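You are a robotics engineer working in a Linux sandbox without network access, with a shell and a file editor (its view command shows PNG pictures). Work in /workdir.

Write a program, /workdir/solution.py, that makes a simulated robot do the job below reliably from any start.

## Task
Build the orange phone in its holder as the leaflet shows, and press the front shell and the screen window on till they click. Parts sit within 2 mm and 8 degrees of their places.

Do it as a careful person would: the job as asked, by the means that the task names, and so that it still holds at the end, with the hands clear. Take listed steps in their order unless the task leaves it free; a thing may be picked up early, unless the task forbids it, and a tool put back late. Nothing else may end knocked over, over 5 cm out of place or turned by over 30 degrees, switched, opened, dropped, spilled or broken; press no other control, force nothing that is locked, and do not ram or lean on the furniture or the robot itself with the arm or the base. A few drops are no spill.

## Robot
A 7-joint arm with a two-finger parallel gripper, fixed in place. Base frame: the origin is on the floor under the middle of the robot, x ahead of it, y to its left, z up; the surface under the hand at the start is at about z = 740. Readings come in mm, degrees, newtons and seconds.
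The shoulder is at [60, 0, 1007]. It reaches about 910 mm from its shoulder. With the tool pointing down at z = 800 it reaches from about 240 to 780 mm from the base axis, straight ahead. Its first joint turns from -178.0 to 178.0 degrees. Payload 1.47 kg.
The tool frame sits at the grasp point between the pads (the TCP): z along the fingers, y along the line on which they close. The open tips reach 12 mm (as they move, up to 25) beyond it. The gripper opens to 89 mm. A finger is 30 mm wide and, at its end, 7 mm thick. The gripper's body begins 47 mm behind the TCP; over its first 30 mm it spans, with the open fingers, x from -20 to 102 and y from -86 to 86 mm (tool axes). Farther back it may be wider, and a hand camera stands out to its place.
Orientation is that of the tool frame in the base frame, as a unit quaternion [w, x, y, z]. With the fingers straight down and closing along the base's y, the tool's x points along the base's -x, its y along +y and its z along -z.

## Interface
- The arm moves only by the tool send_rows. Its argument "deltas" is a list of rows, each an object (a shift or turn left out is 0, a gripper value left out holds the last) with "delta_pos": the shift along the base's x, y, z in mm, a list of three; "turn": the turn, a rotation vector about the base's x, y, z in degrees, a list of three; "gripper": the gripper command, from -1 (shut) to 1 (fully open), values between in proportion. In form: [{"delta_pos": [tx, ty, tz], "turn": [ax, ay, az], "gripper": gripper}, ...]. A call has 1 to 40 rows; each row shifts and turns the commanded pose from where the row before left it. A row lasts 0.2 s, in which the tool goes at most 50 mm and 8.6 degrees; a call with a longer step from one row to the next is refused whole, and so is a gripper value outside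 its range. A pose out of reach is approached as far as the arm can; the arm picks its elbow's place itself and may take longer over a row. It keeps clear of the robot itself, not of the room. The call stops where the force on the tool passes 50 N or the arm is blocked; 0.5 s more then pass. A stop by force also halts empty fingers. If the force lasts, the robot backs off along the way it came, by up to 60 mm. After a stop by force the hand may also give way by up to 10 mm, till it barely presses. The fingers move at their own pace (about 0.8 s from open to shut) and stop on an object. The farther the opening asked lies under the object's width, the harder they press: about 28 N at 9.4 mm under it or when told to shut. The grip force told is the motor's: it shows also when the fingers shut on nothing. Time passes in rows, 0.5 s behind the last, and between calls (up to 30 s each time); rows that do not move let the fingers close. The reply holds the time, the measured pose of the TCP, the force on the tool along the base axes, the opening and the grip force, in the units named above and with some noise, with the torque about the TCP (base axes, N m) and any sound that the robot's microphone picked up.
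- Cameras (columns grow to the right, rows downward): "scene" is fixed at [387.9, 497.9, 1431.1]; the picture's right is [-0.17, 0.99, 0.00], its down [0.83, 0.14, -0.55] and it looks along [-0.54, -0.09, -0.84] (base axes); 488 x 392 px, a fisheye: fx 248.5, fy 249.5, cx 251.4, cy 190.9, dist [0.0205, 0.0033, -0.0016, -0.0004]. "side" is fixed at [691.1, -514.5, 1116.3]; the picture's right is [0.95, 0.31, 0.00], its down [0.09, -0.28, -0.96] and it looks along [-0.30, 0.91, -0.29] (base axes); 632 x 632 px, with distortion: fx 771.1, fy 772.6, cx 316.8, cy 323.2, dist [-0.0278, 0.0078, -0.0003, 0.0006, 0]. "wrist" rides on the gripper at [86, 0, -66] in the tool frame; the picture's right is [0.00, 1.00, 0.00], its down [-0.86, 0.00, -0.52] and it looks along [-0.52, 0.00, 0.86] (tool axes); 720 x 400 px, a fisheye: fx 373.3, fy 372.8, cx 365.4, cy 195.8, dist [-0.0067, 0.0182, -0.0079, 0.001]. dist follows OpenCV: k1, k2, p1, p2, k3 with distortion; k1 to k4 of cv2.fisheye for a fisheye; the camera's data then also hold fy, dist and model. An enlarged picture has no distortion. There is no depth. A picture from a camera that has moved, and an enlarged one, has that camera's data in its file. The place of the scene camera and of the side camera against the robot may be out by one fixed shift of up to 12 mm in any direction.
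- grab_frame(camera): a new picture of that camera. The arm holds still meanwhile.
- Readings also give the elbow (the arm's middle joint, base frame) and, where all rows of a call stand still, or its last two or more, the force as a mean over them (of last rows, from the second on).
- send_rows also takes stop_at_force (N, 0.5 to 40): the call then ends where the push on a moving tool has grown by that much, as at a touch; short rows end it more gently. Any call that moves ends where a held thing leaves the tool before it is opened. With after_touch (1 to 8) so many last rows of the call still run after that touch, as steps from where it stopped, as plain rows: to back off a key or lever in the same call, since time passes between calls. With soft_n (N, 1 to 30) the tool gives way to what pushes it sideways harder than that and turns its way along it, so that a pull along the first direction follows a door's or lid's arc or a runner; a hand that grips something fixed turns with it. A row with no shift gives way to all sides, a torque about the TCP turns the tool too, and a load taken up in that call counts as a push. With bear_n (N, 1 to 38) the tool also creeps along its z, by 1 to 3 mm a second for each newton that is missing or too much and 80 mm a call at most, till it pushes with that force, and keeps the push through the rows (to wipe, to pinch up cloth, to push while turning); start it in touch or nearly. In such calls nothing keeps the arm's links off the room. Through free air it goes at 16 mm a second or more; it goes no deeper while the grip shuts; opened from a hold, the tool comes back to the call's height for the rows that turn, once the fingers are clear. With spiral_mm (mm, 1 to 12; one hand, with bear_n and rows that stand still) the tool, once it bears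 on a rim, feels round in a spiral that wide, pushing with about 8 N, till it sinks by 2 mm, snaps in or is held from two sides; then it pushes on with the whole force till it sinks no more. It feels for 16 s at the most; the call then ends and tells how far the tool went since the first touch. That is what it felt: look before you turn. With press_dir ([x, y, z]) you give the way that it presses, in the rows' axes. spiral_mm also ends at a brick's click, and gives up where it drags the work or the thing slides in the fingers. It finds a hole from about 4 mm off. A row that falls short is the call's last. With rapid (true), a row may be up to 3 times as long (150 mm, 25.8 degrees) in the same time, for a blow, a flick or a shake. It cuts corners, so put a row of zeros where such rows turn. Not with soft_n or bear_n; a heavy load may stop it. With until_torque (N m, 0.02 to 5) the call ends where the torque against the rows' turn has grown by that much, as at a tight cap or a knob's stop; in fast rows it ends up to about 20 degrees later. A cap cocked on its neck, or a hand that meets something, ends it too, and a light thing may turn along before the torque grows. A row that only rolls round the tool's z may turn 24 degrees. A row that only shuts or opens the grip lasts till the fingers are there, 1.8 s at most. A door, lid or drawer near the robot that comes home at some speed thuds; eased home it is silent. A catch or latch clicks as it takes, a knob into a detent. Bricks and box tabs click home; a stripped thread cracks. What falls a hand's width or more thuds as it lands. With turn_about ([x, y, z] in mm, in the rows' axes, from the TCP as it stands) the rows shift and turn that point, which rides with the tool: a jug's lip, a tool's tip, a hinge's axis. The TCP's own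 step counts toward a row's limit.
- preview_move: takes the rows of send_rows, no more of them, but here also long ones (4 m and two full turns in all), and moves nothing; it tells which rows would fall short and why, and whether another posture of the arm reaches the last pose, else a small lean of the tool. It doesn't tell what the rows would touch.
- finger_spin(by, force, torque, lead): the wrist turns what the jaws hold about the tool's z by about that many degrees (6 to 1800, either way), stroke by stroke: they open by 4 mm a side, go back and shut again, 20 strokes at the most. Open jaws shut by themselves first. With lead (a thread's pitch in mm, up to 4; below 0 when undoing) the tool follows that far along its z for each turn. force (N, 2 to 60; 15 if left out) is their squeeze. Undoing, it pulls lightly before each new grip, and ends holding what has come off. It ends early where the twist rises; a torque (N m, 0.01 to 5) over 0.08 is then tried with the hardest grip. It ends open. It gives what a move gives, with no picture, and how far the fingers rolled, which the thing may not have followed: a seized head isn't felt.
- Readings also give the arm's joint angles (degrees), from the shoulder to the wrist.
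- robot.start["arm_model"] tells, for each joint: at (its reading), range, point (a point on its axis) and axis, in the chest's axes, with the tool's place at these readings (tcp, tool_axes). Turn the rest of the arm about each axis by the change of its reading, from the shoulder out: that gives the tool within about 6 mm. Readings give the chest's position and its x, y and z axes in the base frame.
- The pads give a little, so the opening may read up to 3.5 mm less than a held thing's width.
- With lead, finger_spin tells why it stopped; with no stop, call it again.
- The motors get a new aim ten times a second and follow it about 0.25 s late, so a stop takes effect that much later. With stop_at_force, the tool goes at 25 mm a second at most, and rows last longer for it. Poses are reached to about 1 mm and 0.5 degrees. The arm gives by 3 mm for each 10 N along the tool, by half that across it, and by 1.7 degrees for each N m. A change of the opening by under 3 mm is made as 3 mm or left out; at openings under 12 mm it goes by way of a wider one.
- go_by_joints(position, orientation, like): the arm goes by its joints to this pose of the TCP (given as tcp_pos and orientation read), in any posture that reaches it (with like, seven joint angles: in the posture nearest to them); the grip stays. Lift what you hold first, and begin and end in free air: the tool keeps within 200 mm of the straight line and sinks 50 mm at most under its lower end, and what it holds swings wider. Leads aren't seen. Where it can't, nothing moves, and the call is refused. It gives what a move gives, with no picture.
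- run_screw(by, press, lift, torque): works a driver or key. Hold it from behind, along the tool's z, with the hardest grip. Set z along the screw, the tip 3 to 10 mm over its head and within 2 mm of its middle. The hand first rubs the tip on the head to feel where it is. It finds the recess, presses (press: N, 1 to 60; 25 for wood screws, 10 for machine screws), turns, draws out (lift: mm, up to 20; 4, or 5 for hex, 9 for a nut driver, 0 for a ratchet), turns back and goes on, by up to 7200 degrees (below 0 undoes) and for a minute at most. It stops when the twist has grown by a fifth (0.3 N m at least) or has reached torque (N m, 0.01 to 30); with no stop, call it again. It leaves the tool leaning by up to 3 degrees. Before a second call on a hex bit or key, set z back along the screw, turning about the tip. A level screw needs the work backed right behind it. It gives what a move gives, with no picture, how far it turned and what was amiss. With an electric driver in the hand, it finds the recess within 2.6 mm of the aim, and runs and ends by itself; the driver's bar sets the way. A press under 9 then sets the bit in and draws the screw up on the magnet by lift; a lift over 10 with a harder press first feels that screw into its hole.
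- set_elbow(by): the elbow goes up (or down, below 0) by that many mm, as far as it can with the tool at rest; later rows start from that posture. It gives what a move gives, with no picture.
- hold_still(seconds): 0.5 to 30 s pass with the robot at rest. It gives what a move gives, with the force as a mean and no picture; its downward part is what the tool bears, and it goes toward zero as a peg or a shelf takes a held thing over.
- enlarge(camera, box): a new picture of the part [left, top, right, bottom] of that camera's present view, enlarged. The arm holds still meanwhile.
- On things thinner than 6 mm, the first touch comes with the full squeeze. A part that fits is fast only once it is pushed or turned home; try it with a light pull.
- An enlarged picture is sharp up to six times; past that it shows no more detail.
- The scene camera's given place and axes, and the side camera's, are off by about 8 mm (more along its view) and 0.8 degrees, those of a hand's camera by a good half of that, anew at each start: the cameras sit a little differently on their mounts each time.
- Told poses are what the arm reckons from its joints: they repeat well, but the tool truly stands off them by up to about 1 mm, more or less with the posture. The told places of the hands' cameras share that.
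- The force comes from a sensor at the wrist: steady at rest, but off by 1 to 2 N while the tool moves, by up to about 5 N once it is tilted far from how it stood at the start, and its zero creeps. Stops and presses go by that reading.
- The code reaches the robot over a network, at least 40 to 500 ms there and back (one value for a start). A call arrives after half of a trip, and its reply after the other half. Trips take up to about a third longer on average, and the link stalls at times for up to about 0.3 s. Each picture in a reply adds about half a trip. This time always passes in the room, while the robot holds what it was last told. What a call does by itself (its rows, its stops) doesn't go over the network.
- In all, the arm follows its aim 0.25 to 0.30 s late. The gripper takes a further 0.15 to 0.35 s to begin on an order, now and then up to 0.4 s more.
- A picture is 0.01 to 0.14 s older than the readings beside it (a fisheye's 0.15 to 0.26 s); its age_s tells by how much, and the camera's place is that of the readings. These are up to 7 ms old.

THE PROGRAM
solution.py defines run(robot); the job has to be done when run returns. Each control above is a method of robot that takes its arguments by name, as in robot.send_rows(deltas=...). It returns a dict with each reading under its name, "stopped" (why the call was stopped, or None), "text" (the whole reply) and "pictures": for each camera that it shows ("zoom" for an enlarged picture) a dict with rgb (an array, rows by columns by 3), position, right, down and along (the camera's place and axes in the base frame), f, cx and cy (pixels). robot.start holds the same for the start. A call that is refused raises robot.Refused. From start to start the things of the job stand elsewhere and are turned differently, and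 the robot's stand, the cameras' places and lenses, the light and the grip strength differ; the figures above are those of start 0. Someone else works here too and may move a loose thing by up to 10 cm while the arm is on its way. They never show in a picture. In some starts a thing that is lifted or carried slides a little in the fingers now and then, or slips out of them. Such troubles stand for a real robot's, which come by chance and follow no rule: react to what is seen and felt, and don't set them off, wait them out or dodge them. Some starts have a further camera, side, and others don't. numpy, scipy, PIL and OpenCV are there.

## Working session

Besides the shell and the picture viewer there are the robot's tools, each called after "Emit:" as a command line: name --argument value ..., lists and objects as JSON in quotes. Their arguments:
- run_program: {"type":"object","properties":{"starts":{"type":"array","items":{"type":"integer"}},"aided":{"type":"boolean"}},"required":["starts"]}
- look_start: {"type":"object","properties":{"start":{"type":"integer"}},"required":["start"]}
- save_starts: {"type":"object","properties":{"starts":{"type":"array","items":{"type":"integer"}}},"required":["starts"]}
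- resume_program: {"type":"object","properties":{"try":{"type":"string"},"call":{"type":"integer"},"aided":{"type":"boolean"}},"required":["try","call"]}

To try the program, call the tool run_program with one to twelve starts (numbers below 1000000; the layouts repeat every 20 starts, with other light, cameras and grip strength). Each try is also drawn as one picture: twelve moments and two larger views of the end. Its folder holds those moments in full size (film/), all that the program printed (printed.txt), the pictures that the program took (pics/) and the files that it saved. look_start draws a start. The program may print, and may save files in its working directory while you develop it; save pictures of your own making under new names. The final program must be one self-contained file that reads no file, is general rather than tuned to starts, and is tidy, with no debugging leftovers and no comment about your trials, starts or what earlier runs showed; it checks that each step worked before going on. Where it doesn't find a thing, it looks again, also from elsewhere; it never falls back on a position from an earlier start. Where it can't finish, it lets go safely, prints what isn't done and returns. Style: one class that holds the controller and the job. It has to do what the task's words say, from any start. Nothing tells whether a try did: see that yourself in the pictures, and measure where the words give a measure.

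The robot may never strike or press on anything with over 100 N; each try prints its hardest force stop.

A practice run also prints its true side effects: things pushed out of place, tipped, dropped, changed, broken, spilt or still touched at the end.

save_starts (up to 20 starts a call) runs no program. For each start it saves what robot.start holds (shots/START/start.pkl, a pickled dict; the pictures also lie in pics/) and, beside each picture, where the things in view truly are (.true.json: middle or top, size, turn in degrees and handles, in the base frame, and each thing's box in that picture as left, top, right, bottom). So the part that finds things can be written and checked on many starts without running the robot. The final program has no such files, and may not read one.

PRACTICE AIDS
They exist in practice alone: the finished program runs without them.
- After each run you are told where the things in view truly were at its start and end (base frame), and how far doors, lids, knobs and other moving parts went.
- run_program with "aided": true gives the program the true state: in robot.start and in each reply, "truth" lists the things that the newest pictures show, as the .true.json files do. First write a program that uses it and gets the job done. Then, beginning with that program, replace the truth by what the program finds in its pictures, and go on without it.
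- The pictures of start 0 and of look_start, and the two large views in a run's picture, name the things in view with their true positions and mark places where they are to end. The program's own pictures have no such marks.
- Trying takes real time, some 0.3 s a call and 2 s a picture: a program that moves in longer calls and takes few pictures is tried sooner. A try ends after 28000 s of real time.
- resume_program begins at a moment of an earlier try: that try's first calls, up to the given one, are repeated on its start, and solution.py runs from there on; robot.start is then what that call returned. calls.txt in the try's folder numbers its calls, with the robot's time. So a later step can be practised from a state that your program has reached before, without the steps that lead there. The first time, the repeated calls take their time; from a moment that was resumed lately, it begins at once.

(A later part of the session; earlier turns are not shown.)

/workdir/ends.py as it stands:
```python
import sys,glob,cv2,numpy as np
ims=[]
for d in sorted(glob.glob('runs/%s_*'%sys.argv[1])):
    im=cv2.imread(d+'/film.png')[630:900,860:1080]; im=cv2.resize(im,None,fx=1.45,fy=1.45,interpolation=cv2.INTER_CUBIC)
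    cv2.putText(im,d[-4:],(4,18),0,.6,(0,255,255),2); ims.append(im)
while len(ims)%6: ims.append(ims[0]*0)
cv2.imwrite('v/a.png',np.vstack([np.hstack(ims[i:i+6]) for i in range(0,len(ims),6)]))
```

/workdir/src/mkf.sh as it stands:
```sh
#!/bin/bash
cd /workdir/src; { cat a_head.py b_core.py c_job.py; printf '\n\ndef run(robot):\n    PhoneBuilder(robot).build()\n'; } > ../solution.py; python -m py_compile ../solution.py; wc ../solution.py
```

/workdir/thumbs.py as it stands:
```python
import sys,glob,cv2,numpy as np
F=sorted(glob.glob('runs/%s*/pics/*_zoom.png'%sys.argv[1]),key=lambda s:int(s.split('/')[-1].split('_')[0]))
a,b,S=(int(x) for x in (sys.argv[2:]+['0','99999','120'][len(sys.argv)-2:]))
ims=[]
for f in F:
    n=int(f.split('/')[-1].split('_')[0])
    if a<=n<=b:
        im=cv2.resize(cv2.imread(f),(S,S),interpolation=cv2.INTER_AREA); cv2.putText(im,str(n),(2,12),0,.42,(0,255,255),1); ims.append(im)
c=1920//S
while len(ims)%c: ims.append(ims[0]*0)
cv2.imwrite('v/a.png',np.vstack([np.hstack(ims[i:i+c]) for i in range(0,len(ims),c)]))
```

```bash
cd /workdir; for s in 1447 1440 1443 1445; do echo == $s; sed -n '/STAGED/,$p' runs/072_start$s/log.txt | sed -n '/58, 106/,/examine (/p' | grep -v "fit#\|cand\|state" | cut -c1-150 | grep -v "o=2[23]\.[0-9]   $" | head -24; done; python thumbs.py 072_start1440 90 300 128; src/mkf.sh
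```

```text
== 1447
   grips [(0, 58, 106, '0.5'), (0, 20, 0, '0.5'), (90, 20, 0, '0.5'), (-90, 20, 0, '0.5'), (0, 32, 0, '0.5')]
      145 send t=442.9 p=[502.5, 338.8, 818.1] F=[-0.2, -0.5, 0.1] o=22.7 [-48, 96, 81, 114, -50, 44, -62]  
      147 go_b t=446.7 p=[502.7, 339.1, 913.3] F=[-0.3, -0.4, 0.1] o=22.7 [-40, 44, 69, 117, 27, 41, -105]  
      148 send t=450.2 p=[502.8, 338.6, 787.3] F=[-0.2, -0.3, 0.2] o=22.7 [-31, 58, 58, 115, 22, 32, -113]  
      149 send t=457.2 p=[502.4, 338.3, 771.9] F=[-0.3, -0.4, 1.0] o=22.7  T30 
   touch True tip -4.01 proud -20.91
      154 send t=466.6 p=[502.3, 338.7, 772.3] F=[-0.7, -0.1, 0.7] o=16.0   
      155 send t=469.8 p=[502.3, 338.9, 809.3] F=[-0.2, -0.3, -0.1] o=16.0 [-33, 56, 60, 116, 22, 33, -112]  
      156 send t=477.6 p=[503.0, 338.4, 825.5] F=[-0.2, -0.4, 0.0] o=16.0 [-18, 95, 99, 77, 119, -66, -52]  
      157 send t=485.3 p=[502.5, 338.8, 801.0] F=[-0.3, -0.4, -0.1] o=16.0   
   touch False part-seat [-204.02 11.47 18.11] [-60.86 105.46 -79.16]
RELEASE call keys
      158 send t=486.7 p=[502.5, 338.8, 801.1] F=[-0.2, -0.4, 0.1] o=20.8   
      159 send t=488.3 p=[502.6, 338.6, 819.6] F=[-0.5, -0.3, -0.1] o=20.8   
EXAMINE [-203.99 -2.82 -3.92][0.00 0.00 -120.20] 8
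      160 send t=490.1 p=[502.7, 338.3, 962.2] F=[-0.2, -0.4, -0.4] o=20.8   
      161 go_b t=494.2 p=[502.6, 337.5, 961.6] F=[-0.2, -0.2, -0.1] o=20.8 [-44, 40, 78, 115, 11, 44, 94]  
      162 send t=501.2 p=[469.1, 342.1, 809.3] F=[-0.5, -0.1, 0.2] o=89.0 [-5, 25, 36, 129, -85, 4, 63]  
   TRUE [-179.69 -16.48 0.08] yaw 149 tilt 0 [746.0, 753.0]
   recognise 0.16 side [-195.59 -4.35 -3.79][0.00 -0.00 149.44]
   examine None
EXAMINE [-203.99 -2.82 -3.92][0.00 0.00 -120.20] 18
      164 send t=513.4 p=[469.0, 341.1, 859.9] F=[-0.4, -0.5, 0.0] o=89.0   
      165 go_b t=514.9 p=[469.2, 340.7, 861.5] F=[-0.5, 0.0, 0.1] o=89.0 [-39, 39, 76, 132, -84, 27, 53]  
== 1440
   grips [(0, 58, 106, '0.5'), (0, 20, 0, '0.5'), (90, 20, 0, '0.5'), (-90, 20, 0, '0.5'), (0, 32, 0, '0.5')]
      153 send t=438.0 p=[342.1, 388.8, 817.3] F=[0.3, 1.3, 0.9] o=23.1 [-40, 100, 83, 119, -49, 61, -71]  
      155 go_b t=441.3 p=[342.3, 388.6, 901.5] F=[-0.4, 1.4, 1.0] o=23.1 [-32, 43, 72, 122, 21, 53, -112]  
      156 send t=444.5 p=[342.0, 388.1, 787.8] F=[-0.1, 1.2, 1.1] o=23.1 [-22, 55, 59, 121, 15, 44, -118]  
      157 send t=451.0 p=[341.8, 388.4, 771.9] F=[0.0, 1.3, 1.4] o=23.1  T30 
   touch True tip -4.69 proud -21.59
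      160 send t=455.9 p=[341.6, 388.2, 772.6] F=[0.1, 1.2, 1.0] o=16.1   
      161 send t=458.9 p=[341.4, 387.9, 810.2] F=[0.0, 1.3, 0.8] o=16.1 [-24, 53, 62, 122, 16, 46, -116]  
      162 send t=466.5 p=[341.8, 388.0, 826.3] F=[0.0, 1.3, 0.7] o=16.1 [-9, 97, 98, 89, 124, -72, -60]  
      163 send t=475.1 p=[341.9, 387.6, 797.5] F=[-0.3, 1.0, 0.6] o=16.1   
      164 send t=476.9 p=[341.3, 387.8, 794.2] F=[0.0, 1.1, 0.9] o=16.1   
   touch False part-seat [-208.07 15.19 10.67] [-81.13 81.28 -60.83]
RELEASE call keys
EXAMINE [-207.69 0.82 -4.59][-0.00 -0.00 -90.13] 8
   NOSWING [-6.1, 84.2, 107.2, 83.2, 133.0, -79.0, -53.7]
      168 go_b t=486.1 p=[411.0, 230.9, 1102.6] F=[1.1, -0.3, 0.3] o=22.0 [-70, 63, 135, 132, -61, 78, 45]  
      169 send t=491.1 p=[289.4, 385.8, 829.0] F=[0.7, 0.0, 0.3] o=88.9 [-32, 47, 90, 147, -103, 46, 87]  
   TRUE [-181.89 0.96 -0.59] yaw 180 tilt 0 [746.0, 753.0]
   recognise 0.45 back [-199.77 1.97 -5.97][-0.00 -0.00 -90.14]
   examine None
EXAMINE [-207.69 0.82 -4.59][-0.00 -0.00 -90.13] 18
      171 send t=504.0 p=[289.5, 385.8, 829.0] F=[1.0, 0.2, 0.5] o=88.9 [-32, 47, 90, 147, -102, 46, 87]  
   TRUE [-181.89 0.96 -0.59] yaw 180 tilt 0 [746.0, 753.0]
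   recognise 0.53 top [-195.74 1.82 -4.69][-0.00 -0.00 0.04]
== 1443
   grips [(0, 58, 106, '0.5'), (0, 20, 0, '0.5'), (90, 20, 0, '0.5'), (-90, 20, 0, '0.5'), (0, 32, 0, '0.5')]
      118 send t=329.7 p=[506.7, 424.9, 818.0] F=[2.4, -0.3, 0.2] o=22.4 [-15, 96, 88, 72, -37, 78, -86]  
      120 go_b t=332.8 p=[506.1, 424.8, 883.2] F=[2.4, -0.5, 0.2] o=22.4 [-4, 60, 48, 74, 16, 75, -109]  
      121 send t=336.1 p=[506.0, 424.3, 787.8] F=[2.4, -0.7, 0.3] o=22.4 [-2, 68, 45, 74, 14, 69, -115]  
      122 send t=342.6 p=[505.8, 424.4, 772.4] F=[1.9, -0.7, 1.5] o=22.4  T30 
   touch True tip -3.87 proud -20.77
      125 send t=347.6 p=[505.8, 424.3, 773.1] F=[2.4, -0.9, 0.3] o=16.0   
      126 send t=350.6 p=[505.8, 424.3, 809.7] F=[2.4, -0.8, 0.3] o=16.0 [-2, 66, 46, 74, 14, 70, -114]  
      127 send t=355.8 p=[468.1, 434.7, 825.7] F=[-1.5, -2.2, 0.1] o=16.0 [80, 36, -42, 132, -29, -34, -139]  
      128 send t=364.5 p=[468.3, 434.5, 797.0] F=[-1.2, -2.0, 0.0] o=16.0   
      129 send t=366.3 p=[468.4, 434.4, 794.0] F=[-1.0, -2.2, 0.3] o=16.0   
   touch False part-seat [-215.87 23.25 10.72] [0.11 143.81 -107.90]
RELEASE call keys
      130 send t=367.6 p=[468.4, 434.4, 794.0] F=[-1.1, -2.0, 0.3] o=20.7   
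      131 send t=369.0 p=[468.1, 434.3, 811.6] F=[-1.3, -2.0, -0.2] o=20.7   
EXAMINE [-215.48 8.73 -4.24][-0.00 -0.00 -179.94] 8
      132 send t=370.4 p=[468.2, 435.0, 936.8] F=[-1.2, -2.3, 0.0] o=20.7   
      133 go_b t=373.3 p=[468.5, 434.6, 936.6] F=[-1.3, -2.1, -0.1] o=20.7 [-21, 26, 65, 122, -103, 14, -95]  
      134 send t=381.9 p=[465.8, 431.7, 813.6] F=[-1.2, -1.1, -0.2] o=88.4 [-6, 39, 52, 118, -86, 22, 64]  
   TRUE [-214.66 -17.72 -0.24] yaw 90 tilt 0 [746.0, 753.0]
   recognise 0.17 top [-215.62 0.52 -4.37][-0.00 -0.00 -90.18]
   examine None
EXAMINE [-215.48 8.73 -4.24][-0.00 -0.00 -179.94] 18
      136 send t=394.5 p=[465.8, 431.7, 813.6] F=[-1.1, -1.3, -0.1] o=88.4 [-6, 39, 52, 118, -86, 22, 64]  
== 1445
      155 send t=474.1 p=[441.6, 25.5, 819.4] F=[-0.4, 0.1, -0.4] o=88.7 [114, 41, -93, 158, 106, 26, -70]  
   TRUE [-212.28 17.18 -0.07] yaw 120 tilt 180 [746.0, 753.0]
   examine ('back', '[-211.71 17.73 -4.06][0.00 -0.00 29.71]')
   grips [(0, 58, 106, '0.5'), (0, 20, 0, '0.5'), (90, 20, 0, '0.5'), (-90, 20, 0, '0.5'), (0, 32, 0, '0.5')]
      161 send t=492.5 p=[454.3, 55.9, 817.1] F=[-0.4, -0.1, -0.3] o=22.8 [98, 24, -95, 164, 138, 57, -145]  
      162 send t=495.5 p=[454.7, 56.1, 787.3] F=[-0.5, -0.2, -0.2] o=22.8 [80, 25, -77, 163, 142, 62, -149]  
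      163 send t=501.8 p=[454.8, 55.9, 771.7] F=[-0.7, 0.1, 0.9] o=22.8  T28 
   touch True tip -4.29 proud -21.19
      165 send t=505.4 p=[454.4, 55.6, 772.1] F=[-0.4, 0.0, -0.1] o=16.0   
      166 send t=508.6 p=[454.1, 55.4, 809.4] F=[-0.5, 0.1, -0.6] o=16.0 [93, 21, -91, 164, 138, 56, -148]  
      167 send t=515.5 p=[482.4, 36.6, 826.0] F=[-0.3, 0.3, -0.2] o=16.0 [-60, 63, 60, 96, 175, -55, -100]  
      168 send t=524.4 p=[482.5, 36.4, 797.3] F=[-0.4, 0.2, -0.2] o=16.0   
      169 send t=526.4 p=[482.5, 36.6, 794.0] F=[-0.1, 0.0, -0.4] o=16.0   
   touch False part-seat [-210.59 33.06 10.61] [-80.67 81.09 -60.76]
RELEASE call keys
      170 send t=527.9 p=[482.5, 36.6, 794.1] F=[-0.1, 0.0, -0.4] o=20.7   
      171 send t=529.6 p=[482.4, 36.5, 812.3] F=[0.0, -0.1, -0.2] o=20.7   
EXAMINE [-210.89 17.72 -4.06][0.00 0.00 -89.95] 8
      172 send t=531.4 p=[482.3, 36.7, 982.1] F=[-0.3, 0.1, 0.1] o=20.7   
   NOSWING [-66.1, 66.9, 93.4, 92.6, 157.1, -71.1, -69.1]
      173 go_b t=536.3 p=[456.9, -138.2, 1102.3] F=[-0.3, -0.1, -0.2] o=20.7 [-146, 47, 142, 134, -42, 60, 32]  
      174 send t=541.9 p=[441.7, 70.4, 820.0] F=[-0.3, 0.3, -0.5] o=88.7 [-133, 4, 133, 153, -109, 4, 108]  
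      175 send t=544.4 p=[441.2, 70.4, 1082.2] F=[-0.6, 0.4, 0.1] o=88.7   
      176 go_b t=545.6 p=[441.9, 70.2, 1082.3] F=[-0.3, 0.0, -0.2] o=88.7 [-116, 52, 146, 141, -49, 65, 49]  
 1732 12358 94513 ../solution.py
```

View /workdir/v/a.png

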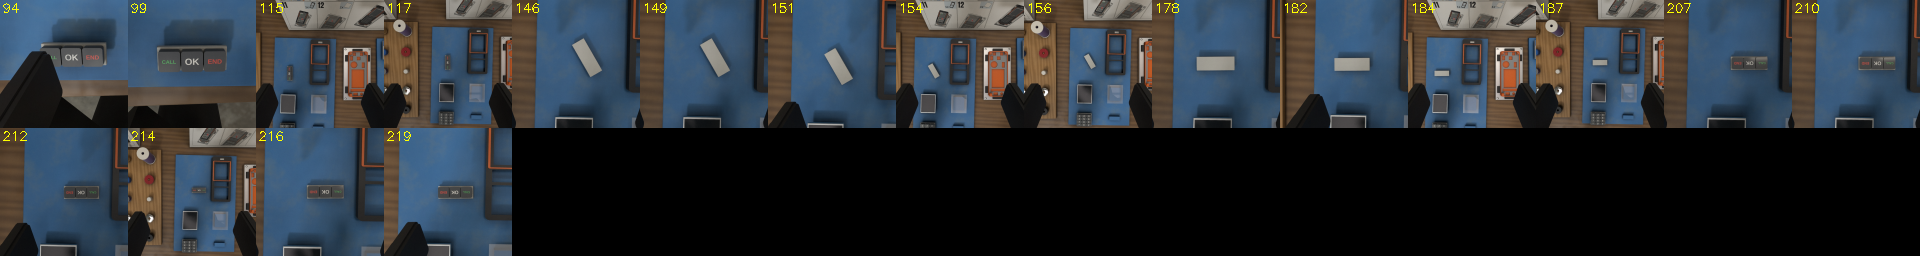

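```bash
cd /workdir; src/mkf.sh; cp solution.py src/final_073.py; for f in a_head b_core c_job; do cp src/$f.py src/$f.073; done; grep -n "open(\|pickle\|truth\|imwrite" solution.py; awk 'length>130' solution.py | wc -l; ls runs | grep -c "start14[6-9]"
```

```text
 1732 12358 94513 ../solution.py
0
0
```

Emit:
run_program --starts '[1460,1461,1463,1464,1466,1467,1468,1470,1471,1474,1475,1478]'

```text
start 1460: the program ran to its end; ended at 1350 s after 650 calls; force stops 0; side effects: none; picture: runs/073_start1460/film.png
truly, at the start (base frame, mm): rear housing middle [343.0, 436.0, 752.0], turned -47.0 degrees; phone cell middle [580.0, 249.0, 756.0], turned -44.0 degrees; ringer middle [626.0, 210.0, 756.0], turned -44.0 degrees; vibrator motor middle [491.0, 152.0, 756.0], turned -44.0 degrees; rear camera middle [534.0, 110.0, 756.0], turned -44.0 degrees; torch diode middle [456.0, 117.0, 756.0], turned -44.0 degrees; torch diode middle [499.0, 75.0, 756.0], turned -44.0 degrees; earphone connector middle [574.0, 66.0, 756.0], turned -44.0 degrees; aerial strip middle [547.0, 176.0, 756.0], turned -44.0 degrees; charging connector middle [540.0, 31.0, 756.0], turned -44.0 degrees; mouthpiece capsule middle [421.0, 81.0, 756.0], turned -44.0 degrees; main board middle [648.0, 138.0, 754.0], turned -44.0 degrees; phone screen middle [251.0, 350.0, 755.0], turned -47.0 degrees; earpiece middle [464.0, 39.0, 755.0], turned -44.0 degrees; call key strip middle [261.0, 232.0, 757.0], turned -47.0 degrees; number pad middle [195.0, 297.0, 757.0], turned -47.0 degrees
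truly, at the end (base frame, mm): rear housing middle [462.0, 264.0, 756.0], turned -45.0 degrees; phone cell middle [452.0, 254.0, 755.0], turned -45.0 degrees; ringer middle [473.0, 292.0, 755.0], turned -46.0 degrees; vibrator motor middle [492.0, 272.0, 755.0], turned -45.0 degrees; rear camera middle [496.0, 296.0, 755.0], turned -45.0 degrees; torch diode middle [512.0, 299.0, 755.0], turned -45.0 degrees; torch diode middle [497.0, 314.0, 755.0], turned -44.0 degrees; earphone connector middle [482.0, 311.0, 755.0], turned -45.0 degrees; aerial strip middle [427.0, 230.0, 755.0], turned -44.0 degrees; charging connector middle [414.0, 226.0, 755.0], turned -45.0 degrees; mouthpiece capsule middle [427.0, 214.0, 755.0], turned -45.0 degrees; main board middle [462.0, 264.0, 760.0], turned -45.0 degrees; phone screen middle [479.0, 281.0, 762.0], turned -45.0 degrees; earpiece middle [504.0, 305.0, 762.0], turned -45.0 degrees; call key strip middle [452.0, 254.0, 763.0], turned -45.0 degrees; number pad middle [431.0, 233.0, 763.0], turned -45.0 degrees

start 1461: the program ran to its end; ended at 1390 s after 684 calls; force stops 0; side effects: none; picture: runs/073_start1461/film.png
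truly, at the start (base frame, mm): rear housing middle [343.0, 446.0, 752.0], turned -44.0 degrees; phone cell middle [601.0, 242.0, 756.0], turned -47.0 degrees; ringer middle [645.0, 201.0, 756.0], turned -47.0 degrees; vibrator motor middle [508.0, 148.0, 756.0], turned -47.0 degrees; rear camera middle [549.0, 104.0, 756.0], turned -47.0 degrees; torch diode middle [471.0, 114.0, 756.0], turned -47.0 degrees; torch diode middle [513.0, 70.0, 756.0], turned -47.0 degrees; earphone connector middle [587.0, 58.0, 756.0], turned -47.0 degrees; aerial strip middle [565.0, 169.0, 756.0], turned -47.0 degrees; charging connector middle [552.0, 25.0, 756.0], turned -47.0 degrees; mouthpiece capsule middle [435.0, 79.0, 756.0], turned -47.0 degrees; main board middle [664.0, 128.0, 754.0], turned -47.0 degrees; phone screen middle [256.0, 355.0, 755.0], turned -44.0 degrees; earpiece middle [476.0, 36.0, 755.0], turned -47.0 degrees; call key strip middle [271.0, 238.0, 757.0], turned -44.0 degrees; number pad middle [203.0, 300.0, 757.0], turned -44.0 degrees
truly, at the end (base frame, mm): rear housing middle [462.0, 265.0, 756.0], turned -45.0 degrees; phone cell middle [452.0, 254.0, 755.0], turned -45.0 degrees; ringer middle [474.0, 293.0, 755.0], turned -47.0 degrees; vibrator motor middle [493.0, 272.0, 755.0], turned -45.0 degrees; rear camera middle [497.0, 296.0, 755.0], turned -45.0 degrees; torch diode middle [512.0, 299.0, 755.0], turned -45.0 degrees; torch diode middle [497.0, 314.0, 755.0], turned -45.0 degrees; earphone connector middle [483.0, 311.0, 755.0], turned -45.0 degrees; aerial strip middle [427.0, 230.0, 755.0], turned -45.0 degrees; charging connector middle [414.0, 227.0, 755.0], turned -46.0 degrees; mouthpiece capsule middle [427.0, 214.0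, 755.0], turned -47.0 degrees; main board middle [462.0, 264.0, 760.0], turned -45.0 degrees; phone screen middle [479.0, 281.0, 762.0], turned -45.0 degrees; earpiece middle [504.0, 305.0, 762.0], turned -45.0 degrees; call key strip middle [452.0, 254.0, 763.0], turned -45.0 degrees; number pad middle [432.0, 234.0, 763.0], turned -45.0 degrees

start 1463: the program ran to its end; ended at 1713 s after 807 calls; force stops 0; side effects: none; picture: runs/073_start1463/film.png
truly, at the start (base frame, mm): rear housing middle [519.0, 483.0, 752.0], turned -45.0 degrees; phone cell middle [769.0, 294.0, 756.0], turned -47.0 degrees; ringer middle [813.0, 253.0, 756.0], turned -47.0 degrees; vibrator motor middle [676.0, 200.0, 756.0], turned -47.0 degrees; rear camera middle [717.0, 157.0, 756.0], turned -47.0 degrees; torch diode middle [640.0, 166.0, 756.0], turned -47.0 degrees; torch diode middle [681.0, 122.0, 756.0], turned -47.0 degrees; earphone connector middle [756.0, 110.0, 756.0], turned -47.0 degrees; aerial strip middle [733.0, 221.0, 756.0], turned -47.0 degrees; charging connector middle [721.0, 77.0, 756.0], turned -47.0 degrees; mouthpiece capsule middle [604.0, 131.0, 756.0], turned -47.0 degrees; main board middle [833.0, 180.0, 754.0], turned -47.0 degrees; phone screen middle [430.0, 393.0, 755.0], turned -45.0 degrees; earpiece middle [645.0, 88.0, 755.0], turned -47.0 degrees; call key strip middle [444.0, 276.0, 757.0], turned -45.0 degrees; number pad middle [376.0, 338.0, 757.0], turned -45.0 degrees
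truly, at the end (base frame, mm): rear housing middle [639.0, 300.0, 756.0], turned -45.0 degrees; phone cell middle [629.0, 289.0, 755.0], turned -45.0 degrees; ringer middle [650.0, 328.0, 755.0], turned -47.0 degrees; vibrator motor middle [669.0, 308.0, 755.0], turned -45.0 degrees; rear camera middle [673.0, 332.0, 755.0], turned -45.0 degrees; torch diode middle [673.0, 350.0, 755.0], turned -45.0 degrees; torch diode middle [689.0, 334.0, 755.0], turned -46.0 degrees; earphone connector middle [659.0, 347.0, 755.0], turned -45.0 degrees; aerial strip middle [604.0, 265.0, 755.0], turned -45.0 degrees; charging connector middle [591.0, 263.0, 755.0], turned -45.0 degrees; mouthpiece capsule middle [603.0, 249.0, 755.0], turned -46.0 degrees; main board middle [638.0, 300.0, 760.0], turned -45.0 degrees; phone screen middle [656.0, 317.0, 762.0], turned -45.0 degrees; earpiece middle [679.0, 342.0, 762.0], turned -45.0 degrees; call key strip middle [628.0, 290.0, 763.0], turned -45.0 degrees; number pad middle [608.0, 270.0, 763.0], turned -45.0 degrees
The charging connector did not reach its seat; looking for it.

start 1464: the program ran to its end; ended at 1500 s after 686 calls; force stops 0; side effects: none; picture: runs/073_start1464/film.png
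truly, at the start (base frame, mm): rear housing middle [514.0, 128.0, 752.0], turned -92.0 degrees; phone cell middle [538.0, -200.0, 756.0], turned -85.0 degrees; ringer middle [548.0, -259.0, 756.0], turned -85.0 degrees; vibrator motor middle [407.0, -216.0, 756.0], turned -85.0 degrees; rear camera middle [413.0, -275.0, 756.0], turned -85.0 degrees; torch diode middle [357.0, -220.0, 756.0], turned -85.0 degrees; torch diode middle [363.0, -280.0, 756.0], turned -85.0 degrees; earphone connector middle [414.0, -335.0, 756.0], turned -85.0 degrees; aerial strip middle [465.0, -235.0, 756.0], turned -85.0 degrees; charging connector middle [366.0, -340.0, 756.0], turned -85.0 degrees; mouthpiece capsule middle [308.0, -224.0, 756.0], turned -85.0 degrees; main board middle [518.0, -328.0, 754.0], turned -85.0 degrees; phone screen middle [388.0, 132.0, 755.0], turned -92.0 degrees; earpiece middle [313.0, -284.0, 755.0], turned -85.0 degrees; call key strip middle [311.0, 43.0, 757.0], turned -92.0 degrees; number pad middle [311.0, 135.0, 757.0], turned -92.0 degrees
truly, at the end (base frame, mm): rear housing middle [464.0, -89.0, 756.0], turned -90.0 degrees; phone cell middle [450.0, -90.0, 755.0], turned -91.0 degrees; ringer middle [492.0, -77.0, 755.0], turned -91.0 degrees; vibrator motor middle [491.0, -105.0, 755.0], turned -90.0 degrees; rear camera middle [511.0, -91.0, 755.0], turned -90.0 degrees; torch diode middle [524.0, -79.0, 755.0], turned -90.0 degrees; torch diode middle [524.0, -100.0, 755.0], turned -90.0 degrees; earphone connector middle [511.0, -70.0, 755.0], turned -90.0 degrees; aerial strip middle [415.0, -90.0, 755.0], turned -90.0 degrees; charging connector middle [404.0, -83.0, 755.0], turned -91.0 degrees; mouthpiece capsule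 middle [403.0, -101.0, 755.0], turned -89.0 degrees; main board middle [464.0, -89.0, 760.0], turned -90.0 degrees; phone screen middle [488.0, -90.0, 762.0], turned -90.0 degrees; earpiece middle [522.0, -89.0, 762.0], turned -90.0 degrees; call key strip middle [450.0, -89.0, 763.0], turned -90.0 degrees; number pad middle [420.0, -90.0, 763.0], turned -90.0 degrees

start 1466: the program ran to its end; ended at 1280 s after 645 calls; force stops 0; side effects: none; picture: runs/073_start1466/film.png
truly, at the start (base frame, mm): rear housing middle [513.0, 36.0, 752.0], turned -88.0 degrees; phone cell middle [547.0, -281.0, 756.0], turned -91.0 degrees; ringer middle [551.0, -341.0, 756.0], turned -91.0 degrees; vibrator motor middle [415.0, -283.0, 756.0], turned -91.0 degrees; rear camera middle [415.0, -343.0, 756.0], turned -91.0 degrees; torch diode middle [365.0, -283.0, 756.0], turned -91.0 degrees; torch diode middle [365.0, -343.0, 756.0], turned -91.0 degrees; earphone connector middle [410.0, -403.0, 756.0], turned -91.0 degrees; aerial strip middle [471.0, -308.0, 756.0], turned -91.0 degrees; charging connector middle [362.0, -403.0, 756.0], turned -91.0 degrees; mouthpiece capsule middle [315.0, -282.0, 756.0], turned -91.0 degrees; main board middle [514.0, -406.0, 754.0], turned -91.0 degrees; phone screen middle [387.0, 31.0, 755.0], turned -88.0 degrees; earpiece middle [315.0, -342.0, 755.0], turned -91.0 degrees; call key strip middle [317.0, -64.0, 757.0], turned -88.0 degrees; number pad middle [310.0, 28.0, 757.0], turned -88.0 degrees
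truly, at the end (base frame, mm): rear housing middle [464.0, -190.0, 756.0], turned -90.0 degrees; phone cell middle [450.0, -190.0, 755.0], turned -90.0 degrees; ringer middle [492.0, -177.0, 755.0], turned -90.0 degrees; vibrator motor middle [491.0, -205.0, 755.0], turned -90.0 degrees; rear camera middle [511.0, -191.0, 755.0], turned -90.0 degrees; torch diode middle [524.0, -179.0, 755.0], turned -91.0 degrees; torch diode middle [524.0, -201.0, 755.0], turned -90.0 degrees; earphone connector middle [512.0, -171.0, 755.0], turned -90.0 degrees; aerial strip middle [415.0, -189.0, 755.0], turned -90.0 degrees; charging connector middle [404.0, -183.0, 755.0], turned -90.0 degrees; mouthpiece capsule middle [404.0, -201.0, 755.0], turned -90.0 degrees; main board middle [464.0, -190.0, 760.0], turned -90.0 degrees; phone screen middle [488.0, -190.0, 762.0], turned -90.0 degrees; earpiece middle [522.0, -190.0, 762.0], turned -90.0 degrees; call key strip middle [450.0, -190.0, 763.0], turned -89.0 degrees; number pad middle [421.0, -190.0, 763.0], turned -90.0 degrees

start 1467: the program ran to its end; ended at 1267 s after 649 calls; force stops 0; side effects: none; picture: runs/073_start1467/film.png
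truly, at the start (base frame, mm): rear housing middle [519.0, 396.0, 752.0], turned -44.0 degrees; phone cell middle [773.0, 204.0, 756.0], turned -47.0 degrees; ringer middle [817.0, 162.0, 756.0], turned -47.0 degrees; vibrator motor middle [679.0, 111.0, 756.0], turned -47.0 degrees; rear camera middle [719.0, 67.0, 756.0], turned -47.0 degrees; torch diode middle [642.0, 77.0, 756.0], turned -47.0 degrees; torch diode middle [682.0, 33.0, 756.0], turned -47.0 degrees; earphone connector middle [757.0, 20.0, 756.0], turned -47.0 degrees; aerial strip middle [736.0, 131.0, 756.0], turned -47.0 degrees; charging connector middle [722.0, -12.0, 756.0], turned -47.0 degrees; mouthpiece capsule middle [605.0, 43.0, 756.0], turned -47.0 degrees; main board middle [835.0, 89.0, 754.0], turned -47.0 degrees; phone screen middle [431.0, 305.0, 755.0], turned -44.0 degrees; earpiece middle [646.0, -1.0, 755.0], turned -47.0 degrees; call key strip middle [446.0, 188.0, 757.0], turned -44.0 degrees; number pad middle [378.0, 250.0, 757.0], turned -44.0 degrees
truly, at the end (base frame, mm): rear housing middle [639.0, 229.0, 756.0], turned -45.0 degrees; phone cell middle [629.0, 219.0, 755.0], turned -45.0 degrees; ringer middle [650.0, 257.0, 755.0], turned -46.0 degrees; vibrator motor middle [669.0, 237.0, 755.0], turned -45.0 degrees; rear camera middle [673.0, 261.0, 755.0], turned -45.0 degrees; torch diode middle [689.0, 263.0, 755.0], turned -45.0 degrees; torch diode middle [673.0, 279.0, 755.0], turned -46.0 degrees; earphone connector middle [659.0, 276.0, 755.0], turned -45.0 degrees; aerial strip middle [604.0, 195.0, 755.0], turned -45.0 degrees; charging connector middle [591.0, 192.0, 755.0], turned -45.0 degrees; mouthpiece capsule middle [604.0, 179.0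, 755.0], turned -44.0 degrees; main board middle [639.0, 229.0, 760.0], turned -45.0 degrees; phone screen middle [655.0, 247.0, 762.0], turned -45.0 degrees; earpiece middle [680.0, 271.0, 762.0], turned -45.0 degrees; call key strip middle [628.0, 219.0, 763.0], turned -45.0 degrees; number pad middle [608.0, 198.0, 763.0], turned -45.0 degrees

start 1468: the program ran to its end; ended at 1665 s after 703 calls; force stops 0; side effects: none; picture: runs/073_start1468/film.png
truly, at the start (base frame, mm): rear housing middle [506.0, 114.0, 752.0], turned -89.0 degrees; phone cell middle [556.0, -191.0, 756.0], turned -90.0 degrees; ringer middle [560.0, -251.0, 756.0], turned -90.0 degrees; vibrator motor middle [424.0, -195.0, 756.0], turned -90.0 degrees; rear camera middle [424.0, -255.0, 756.0], turned -90.0 degrees; torch diode middle [374.0, -195.0, 756.0], turned -90.0 degrees; torch diode middle [374.0, -255.0, 756.0], turned -90.0 degrees; earphone connector middle [420.0, -315.0, 756.0], turned -90.0 degrees; aerial strip middle [480.0, -219.0, 756.0], turned -90.0 degrees; charging connector middle [372.0, -315.0, 756.0], turned -90.0 degrees; mouthpiece capsule middle [324.0, -195.0, 756.0], turned -90.0 degrees; main board middle [524.0, -317.0, 754.0], turned -90.0 degrees; phone screen middle [380.0, 112.0, 755.0], turned -89.0 degrees; earpiece middle [324.0, -255.0, 755.0], turned -90.0 degrees; call key strip middle [308.0, 19.0, 757.0], turned -89.0 degrees; number pad middle [303.0, 111.0, 757.0], turned -89.0 degrees
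truly, at the end (base frame, mm): rear housing middle [464.0, -90.0, 756.0], turned -90.0 degrees; phone cell middle [450.0, -89.0, 755.0], turned -90.0 degrees; ringer middle [492.0, -78.0, 755.0], turned -90.0 degrees; vibrator motor middle [491.0, -106.0, 755.0], turned -90.0 degrees; rear camera middle [511.0, -92.0, 755.0], turned -90.0 degrees; torch diode middle [524.0, -101.0, 755.0], turned -90.0 degrees; torch diode middle [524.0, -79.0, 755.0], turned -90.0 degrees; earphone connector middle [511.0, -71.0, 755.0], turned -90.0 degrees; aerial strip middle [415.0, -90.0, 755.0], turned -90.0 degrees; charging connector middle [403.0, -83.0, 755.0], turned -90.0 degrees; mouthpiece capsule middle [404.0, -100.0, 755.0], turned -91.0 degrees; main board middle [464.0, -90.0, 760.0], turned -90.0 degrees; phone screen middle [488.0, -90.0, 762.0], turned -90.0 degrees; earpiece middle [522.0, -90.0, 762.0], turned -90.0 degrees; call key strip middle [449.0, -90.0, 763.0], turned -91.0 degrees; number pad middle [420.0, -90.0, 763.0], turned -90.0 degrees

start 1470: the program ran to its end; ended at 1344 s after 670 calls; force stops 0; side effects: none; picture: runs/073_start1470/film.png
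truly, at the start (base frame, mm): rear housing middle [524.0, 483.0, 752.0], turned -47.0 degrees; phone cell middle [782.0, 282.0, 756.0], turned -45.0 degrees; ringer middle [827.0, 243.0, 756.0], turned -45.0 degrees; vibrator motor middle [691.0, 187.0, 756.0], turned -45.0 degrees; rear camera middle [734.0, 144.0, 756.0], turned -45.0 degrees; torch diode middle [656.0, 151.0, 756.0], turned -45.0 degrees; torch diode middle [698.0, 109.0, 756.0], turned -45.0 degrees; earphone connector middle [773.0, 99.0, 756.0], turned -45.0 degrees; aerial strip middle [748.0, 209.0, 756.0], turned -45.0 degrees; charging connector middle [739.0, 65.0, 756.0], turned -45.0 degrees; mouthpiece capsule middle [620.0, 116.0, 756.0], turned -45.0 degrees; main board middle [848.0, 171.0, 754.0], turned -45.0 degrees; phone screen middle [431.0, 397.0, 755.0], turned -47.0 degrees; earpiece middle [663.0, 74.0, 755.0], turned -45.0 degrees; call key strip middle [439.0, 279.0, 757.0], turned -47.0 degrees; number pad middle [375.0, 345.0, 757.0], turned -47.0 degrees
truly, at the end (base frame, mm): rear housing middle [639.0, 300.0, 756.0], turned -45.0 degrees; phone cell middle [629.0, 289.0, 755.0], turned -45.0 degrees; ringer middle [650.0, 328.0, 755.0], turned -46.0 degrees; vibrator motor middle [669.0, 308.0, 755.0], turned -46.0 degrees; rear camera middle [674.0, 331.0, 755.0], turned -45.0 degrees; torch diode middle [674.0, 350.0, 755.0], turned -45.0 degrees; torch diode middle [689.0, 334.0, 755.0], turned -45.0 degrees; earphone connector middle [659.0, 347.0, 755.0], turned -45.0 degrees; aerial strip middle [604.0, 265.0, 755.0], turned -45.0 degrees; charging connector middle [591.0, 261.0, 755.0], turned -45.0 degrees; mouthpiece capsule middle [604.0, 249.0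, 755.0], turned -45.0 degrees; main board middle [639.0, 299.0, 760.0], turned -45.0 degrees; phone screen middle [655.0, 317.0, 762.0], turned -45.0 degrees; earpiece middle [680.0, 341.0, 762.0], turned -45.0 degrees; call key strip middle [629.0, 289.0, 763.0], turned -45.0 degrees; number pad middle [608.0, 269.0, 763.0], turned -45.0 degrees
The housing did not reach its seat; looking for it.

start 1471: the program ran to its end; ended at 2241 s after 804 calls; force stops 0; side effects: none; picture: runs/073_start1471/film.png
truly, at the start (base frame, mm): rear housing middle [384.0, 409.0, 752.0], turned -46.0 degrees; phone cell middle [629.0, 217.0, 756.0], turned -42.0 degrees; ringer middle [676.0, 180.0, 756.0], turned -42.0 degrees; vibrator motor middle [543.0, 117.0, 756.0], turned -42.0 degrees; rear camera middle [588.0, 77.0, 756.0], turned -42.0 degrees; torch diode middle [510.0, 80.0, 756.0], turned -42.0 degrees; torch diode middle [554.0, 40.0, 756.0], turned -42.0 degrees; earphone connector middle [629.0, 33.0, 756.0], turned -42.0 degrees; aerial strip middle [599.0, 142.0, 756.0], turned -42.0 degrees; charging connector middle [597.0, -2.0, 756.0], turned -42.0 degrees; mouthpiece capsule middle [476.0, 43.0, 756.0], turned -42.0 degrees; main board middle [701.0, 109.0, 754.0], turned -42.0 degrees; phone screen middle [294.0, 321.0, 755.0], turned -46.0 degrees; earpiece middle [520.0, 3.0, 755.0], turned -42.0 degrees; call key strip middle [305.0, 203.0, 757.0], turned -46.0 degrees; number pad middle [239.0, 267.0, 757.0], turned -46.0 degrees
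truly, at the end (base frame, mm): rear housing middle [491.0, 223.0, 759.0], turned -45.0 degrees; phone cell middle [480.0, 213.0, 758.0], turned -45.0 degrees; ringer middle [503.0, 251.0, 756.0], turned -56.0 degrees; vibrator motor middle [521.0, 230.0, 756.0], turned -46.0 degrees; rear camera middle [525.0, 255.0, 756.0], turned -45.0 degrees; torch diode middle [525.0, 273.0, 755.0], turned -45.0 degrees; torch diode middle [541.0, 258.0, 755.0], turned -45.0 degrees; earphone connector middle [511.0, 270.0, 756.0], turned -45.0 degrees; aerial strip middle [600.0, 145.0, 756.0], turned -56.0 degrees; charging connector middle [372.0, 389.0, 749.0], turned -64.0 degrees; mouthpiece capsule middle [456.0, 174.0, 760.0], turned -44.0 degrees; main board middle [701.0, 109.0, 754.0], turned -42.0 degrees; phone screen middle [294.0, 321.0, 755.0], turned -46.0 degrees; earpiece middle [520.0, 3.0, 755.0], turned -42.0 degrees; call key strip middle [305.0, 203.0, 757.0], turned -46.0 degrees; number pad middle [239.0, 267.0, 757.0], turned -46.0 degrees
The camera did not reach its seat; looking for it.
The charging connector did not reach its seat; looking for it.
Not fitted: charging connector, aerial, board, earpiece, screen, number pad, call keys, shell, window

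start 1474: the program ran to its end; ended at 1316 s after 686 calls; force stops 0; side effects: none; picture: runs/073_start1474/film.png
truly, at the start (base frame, mm): rear housing middle [435.0, 418.0, 752.0], turned -44.0 degrees; phone cell middle [700.0, 215.0, 756.0], turned -50.0 degrees; ringer middle [742.0, 172.0, 756.0], turned -50.0 degrees; vibrator motor middle [601.0, 128.0, 756.0], turned -50.0 degrees; rear camera middle [640.0, 82.0, 756.0], turned -50.0 degrees; torch diode middle [563.0, 96.0, 756.0], turned -50.0 degrees; torch diode middle [601.0, 50.0, 756.0], turned -50.0 degrees; earphone connector middle [675.0, 33.0, 756.0], turned -50.0 degrees; aerial strip middle [660.0, 145.0, 756.0], turned -50.0 degrees; charging connector middle [638.0, 2.0, 756.0], turned -50.0 degrees; mouthpiece capsule middle [524.0, 64.0, 756.0], turned -50.0 degrees; main board middle [756.0, 98.0, 754.0], turned -50.0 degrees; phone screen middle [347.0, 328.0, 755.0], turned -44.0 degrees; earpiece middle [563.0, 18.0, 755.0], turned -50.0 degrees; call key strip middle [362.0, 210.0, 757.0], turned -44.0 degrees; number pad middle [294.0, 272.0, 757.0], turned -44.0 degrees
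truly, at the end (base frame, mm): rear housing middle [568.0, 229.0, 756.0], turned -45.0 degrees; phone cell middle [558.0, 219.0, 755.0], turned -45.0 degrees; ringer middle [579.0, 257.0, 755.0], turned -48.0 degrees; vibrator motor middle [598.0, 237.0, 755.0], turned -45.0 degrees; rear camera middle [603.0, 261.0, 755.0], turned -45.0 degrees; torch diode middle [618.0, 264.0, 755.0], turned -45.0 degrees; torch diode middle [602.0, 279.0, 755.0], turned -45.0 degrees; earphone connector middle [588.0, 276.0, 755.0], turned -45.0 degrees; aerial strip middle [533.0, 195.0, 755.0], turned -45.0 degrees; charging connector middle [520.0, 192.0, 755.0], turned -45.0 degrees; mouthpiece capsule middle [533.0, 179.0, 755.0], turned -50.0 degrees; main board middle [568.0, 229.0, 760.0], turned -45.0 degrees; phone screen middle [585.0, 246.0, 762.0], turned -45.0 degrees; earpiece middle [609.0, 271.0, 762.0], turned -45.0 degrees; call key strip middle [558.0, 219.0, 763.0], turned -45.0 degrees; number pad middle [537.0, 198.0, 763.0], turned -45.0 degrees

start 1475: the program ran to its end; ended at 1485 s after 664 calls; force stops 0; side effects: none; picture: runs/073_start1475/film.png
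truly, at the start (base frame, mm): rear housing middle [453.0, 339.0, 752.0], turned -51.0 degrees; phone cell middle [705.0, 136.0, 756.0], turned -46.0 degrees; ringer middle [750.0, 96.0, 756.0], turned -46.0 degrees; vibrator motor middle [614.0, 41.0, 756.0], turned -46.0 degrees; rear camera middle [656.0, -2.0, 756.0], turned -46.0 degrees; torch diode middle [578.0, 6.0, 756.0], turned -46.0 degrees; torch diode middle [620.0, -37.0, 756.0], turned -46.0 degrees; earphone connector middle [695.0, -48.0, 756.0], turned -46.0 degrees; aerial strip middle [671.0, 63.0, 756.0], turned -46.0 degrees; charging connector middle [661.0, -81.0, 756.0], turned -46.0 degrees; mouthpiece capsule middle [542.0, -29.0, 756.0], turned -46.0 degrees; main board middle [771.0, 24.0, 754.0], turned -46.0 degrees; phone screen middle [355.0, 260.0, 755.0], turned -51.0 degrees; earpiece middle [584.0, -72.0, 755.0], turned -46.0 degrees; call key strip middle [355.0, 142.0, 757.0], turned -51.0 degrees; number pad middle [295.0, 212.0, 757.0], turned -51.0 degrees
truly, at the end (base frame, mm): rear housing middle [568.0, 158.0, 756.0], turned -45.0 degrees; phone cell middle [558.0, 148.0, 755.0], turned -46.0 degrees; ringer middle [580.0, 187.0, 755.0], turned -46.0 degrees; vibrator motor middle [599.0, 167.0, 755.0], turned -45.0 degrees; rear camera middle [603.0, 190.0, 755.0], turned -45.0 degrees; torch diode middle [618.0, 193.0, 755.0], turned -45.0 degrees; torch diode middle [603.0, 208.0, 755.0], turned -45.0 degrees; earphone connector middle [588.0, 205.0, 755.0], turned -45.0 degrees; aerial strip middle [533.0, 124.0, 755.0], turned -45.0 degrees; charging connector middle [520.0, 121.0, 755.0], turned -45.0 degrees; mouthpiece capsule middle [533.0, 108.0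, 755.0], turned -46.0 degrees; main board middle [568.0, 159.0, 760.0], turned -45.0 degrees; phone screen middle [585.0, 175.0, 762.0], turned -45.0 degrees; earpiece middle [610.0, 200.0, 762.0], turned -45.0 degrees; call key strip middle [558.0, 148.0, 763.0], turned -45.0 degrees; number pad middle [537.0, 128.0, 763.0], turned -45.0 degrees

start 1478: the program ran to its end; ended at 1230 s after 633 calls; force stops 0; side effects: none; picture: runs/073_start1478/film.png
truly, at the start (base frame, mm): rear housing middle [338.0, 509.0, 752.0], turned -44.0 degrees; phone cell middle [594.0, 325.0, 756.0], turned -44.0 degrees; ringer middle [640.0, 287.0, 756.0], turned -44.0 degrees; vibrator motor middle [505.0, 227.0, 756.0], turned -44.0 degrees; rear camera middle [549.0, 186.0, 756.0], turned -44.0 degrees; torch diode middle [471.0, 191.0, 756.0], turned -44.0 degrees; torch diode middle [514.0, 150.0, 756.0], turned -44.0 degrees; earphone connector middle [589.0, 141.0, 756.0], turned -44.0 degrees; aerial strip middle [561.0, 251.0, 756.0], turned -44.0 degrees; charging connector middle [556.0, 107.0, 756.0], turned -44.0 degrees; mouthpiece capsule middle [436.0, 155.0, 756.0], turned -44.0 degrees; main board middle [663.0, 215.0, 754.0], turned -44.0 degrees; phone screen middle [251.0, 418.0, 755.0], turned -44.0 degrees; earpiece middle [479.0, 114.0, 755.0], turned -44.0 degrees; call key strip middle [266.0, 301.0, 757.0], turned -44.0 degrees; number pad middle [198.0, 363.0, 757.0], turned -44.0 degrees
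truly, at the end (base frame, mm): rear housing middle [462.0, 335.0, 756.0], turned -45.0 degrees; phone cell middle [452.0, 325.0, 755.0], turned -45.0 degrees; ringer middle [474.0, 363.0, 755.0], turned -45.0 degrees; vibrator motor middle [493.0, 342.0, 755.0], turned -45.0 degrees; rear camera middle [496.0, 367.0, 755.0], turned -45.0 degrees; torch diode middle [512.0, 370.0, 755.0], turned -45.0 degrees; torch diode middle [497.0, 385.0, 755.0], turned -45.0 degrees; earphone connector middle [482.0, 381.0, 755.0], turned -45.0 degrees; aerial strip middle [427.0, 300.0, 755.0], turned -45.0 degrees; charging connector middle [415.0, 297.0, 755.0], turned -45.0 degrees; mouthpiece capsule middle [428.0, 285.0, 755.0], turned -44.0 degrees; main board middle [463.0, 335.0, 760.0], turned -45.0 degrees; phone screen middle [480.0, 351.0, 762.0], turned -45.0 degrees; earpiece middle [504.0, 376.0, 762.0], turned -45.0 degrees; call key strip middle [452.0, 324.0, 763.0], turned -45.0 degrees; number pad middle [432.0, 304.0, 763.0], turned -45.0 degrees
```

```bash
cd /workdir; cmp solution.py src/final_073.py && echo same; python ends.py 073; cp v/a.png v/b.png; python thumbs.py 073_start1471 400 1200 137
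```

```text
same
```

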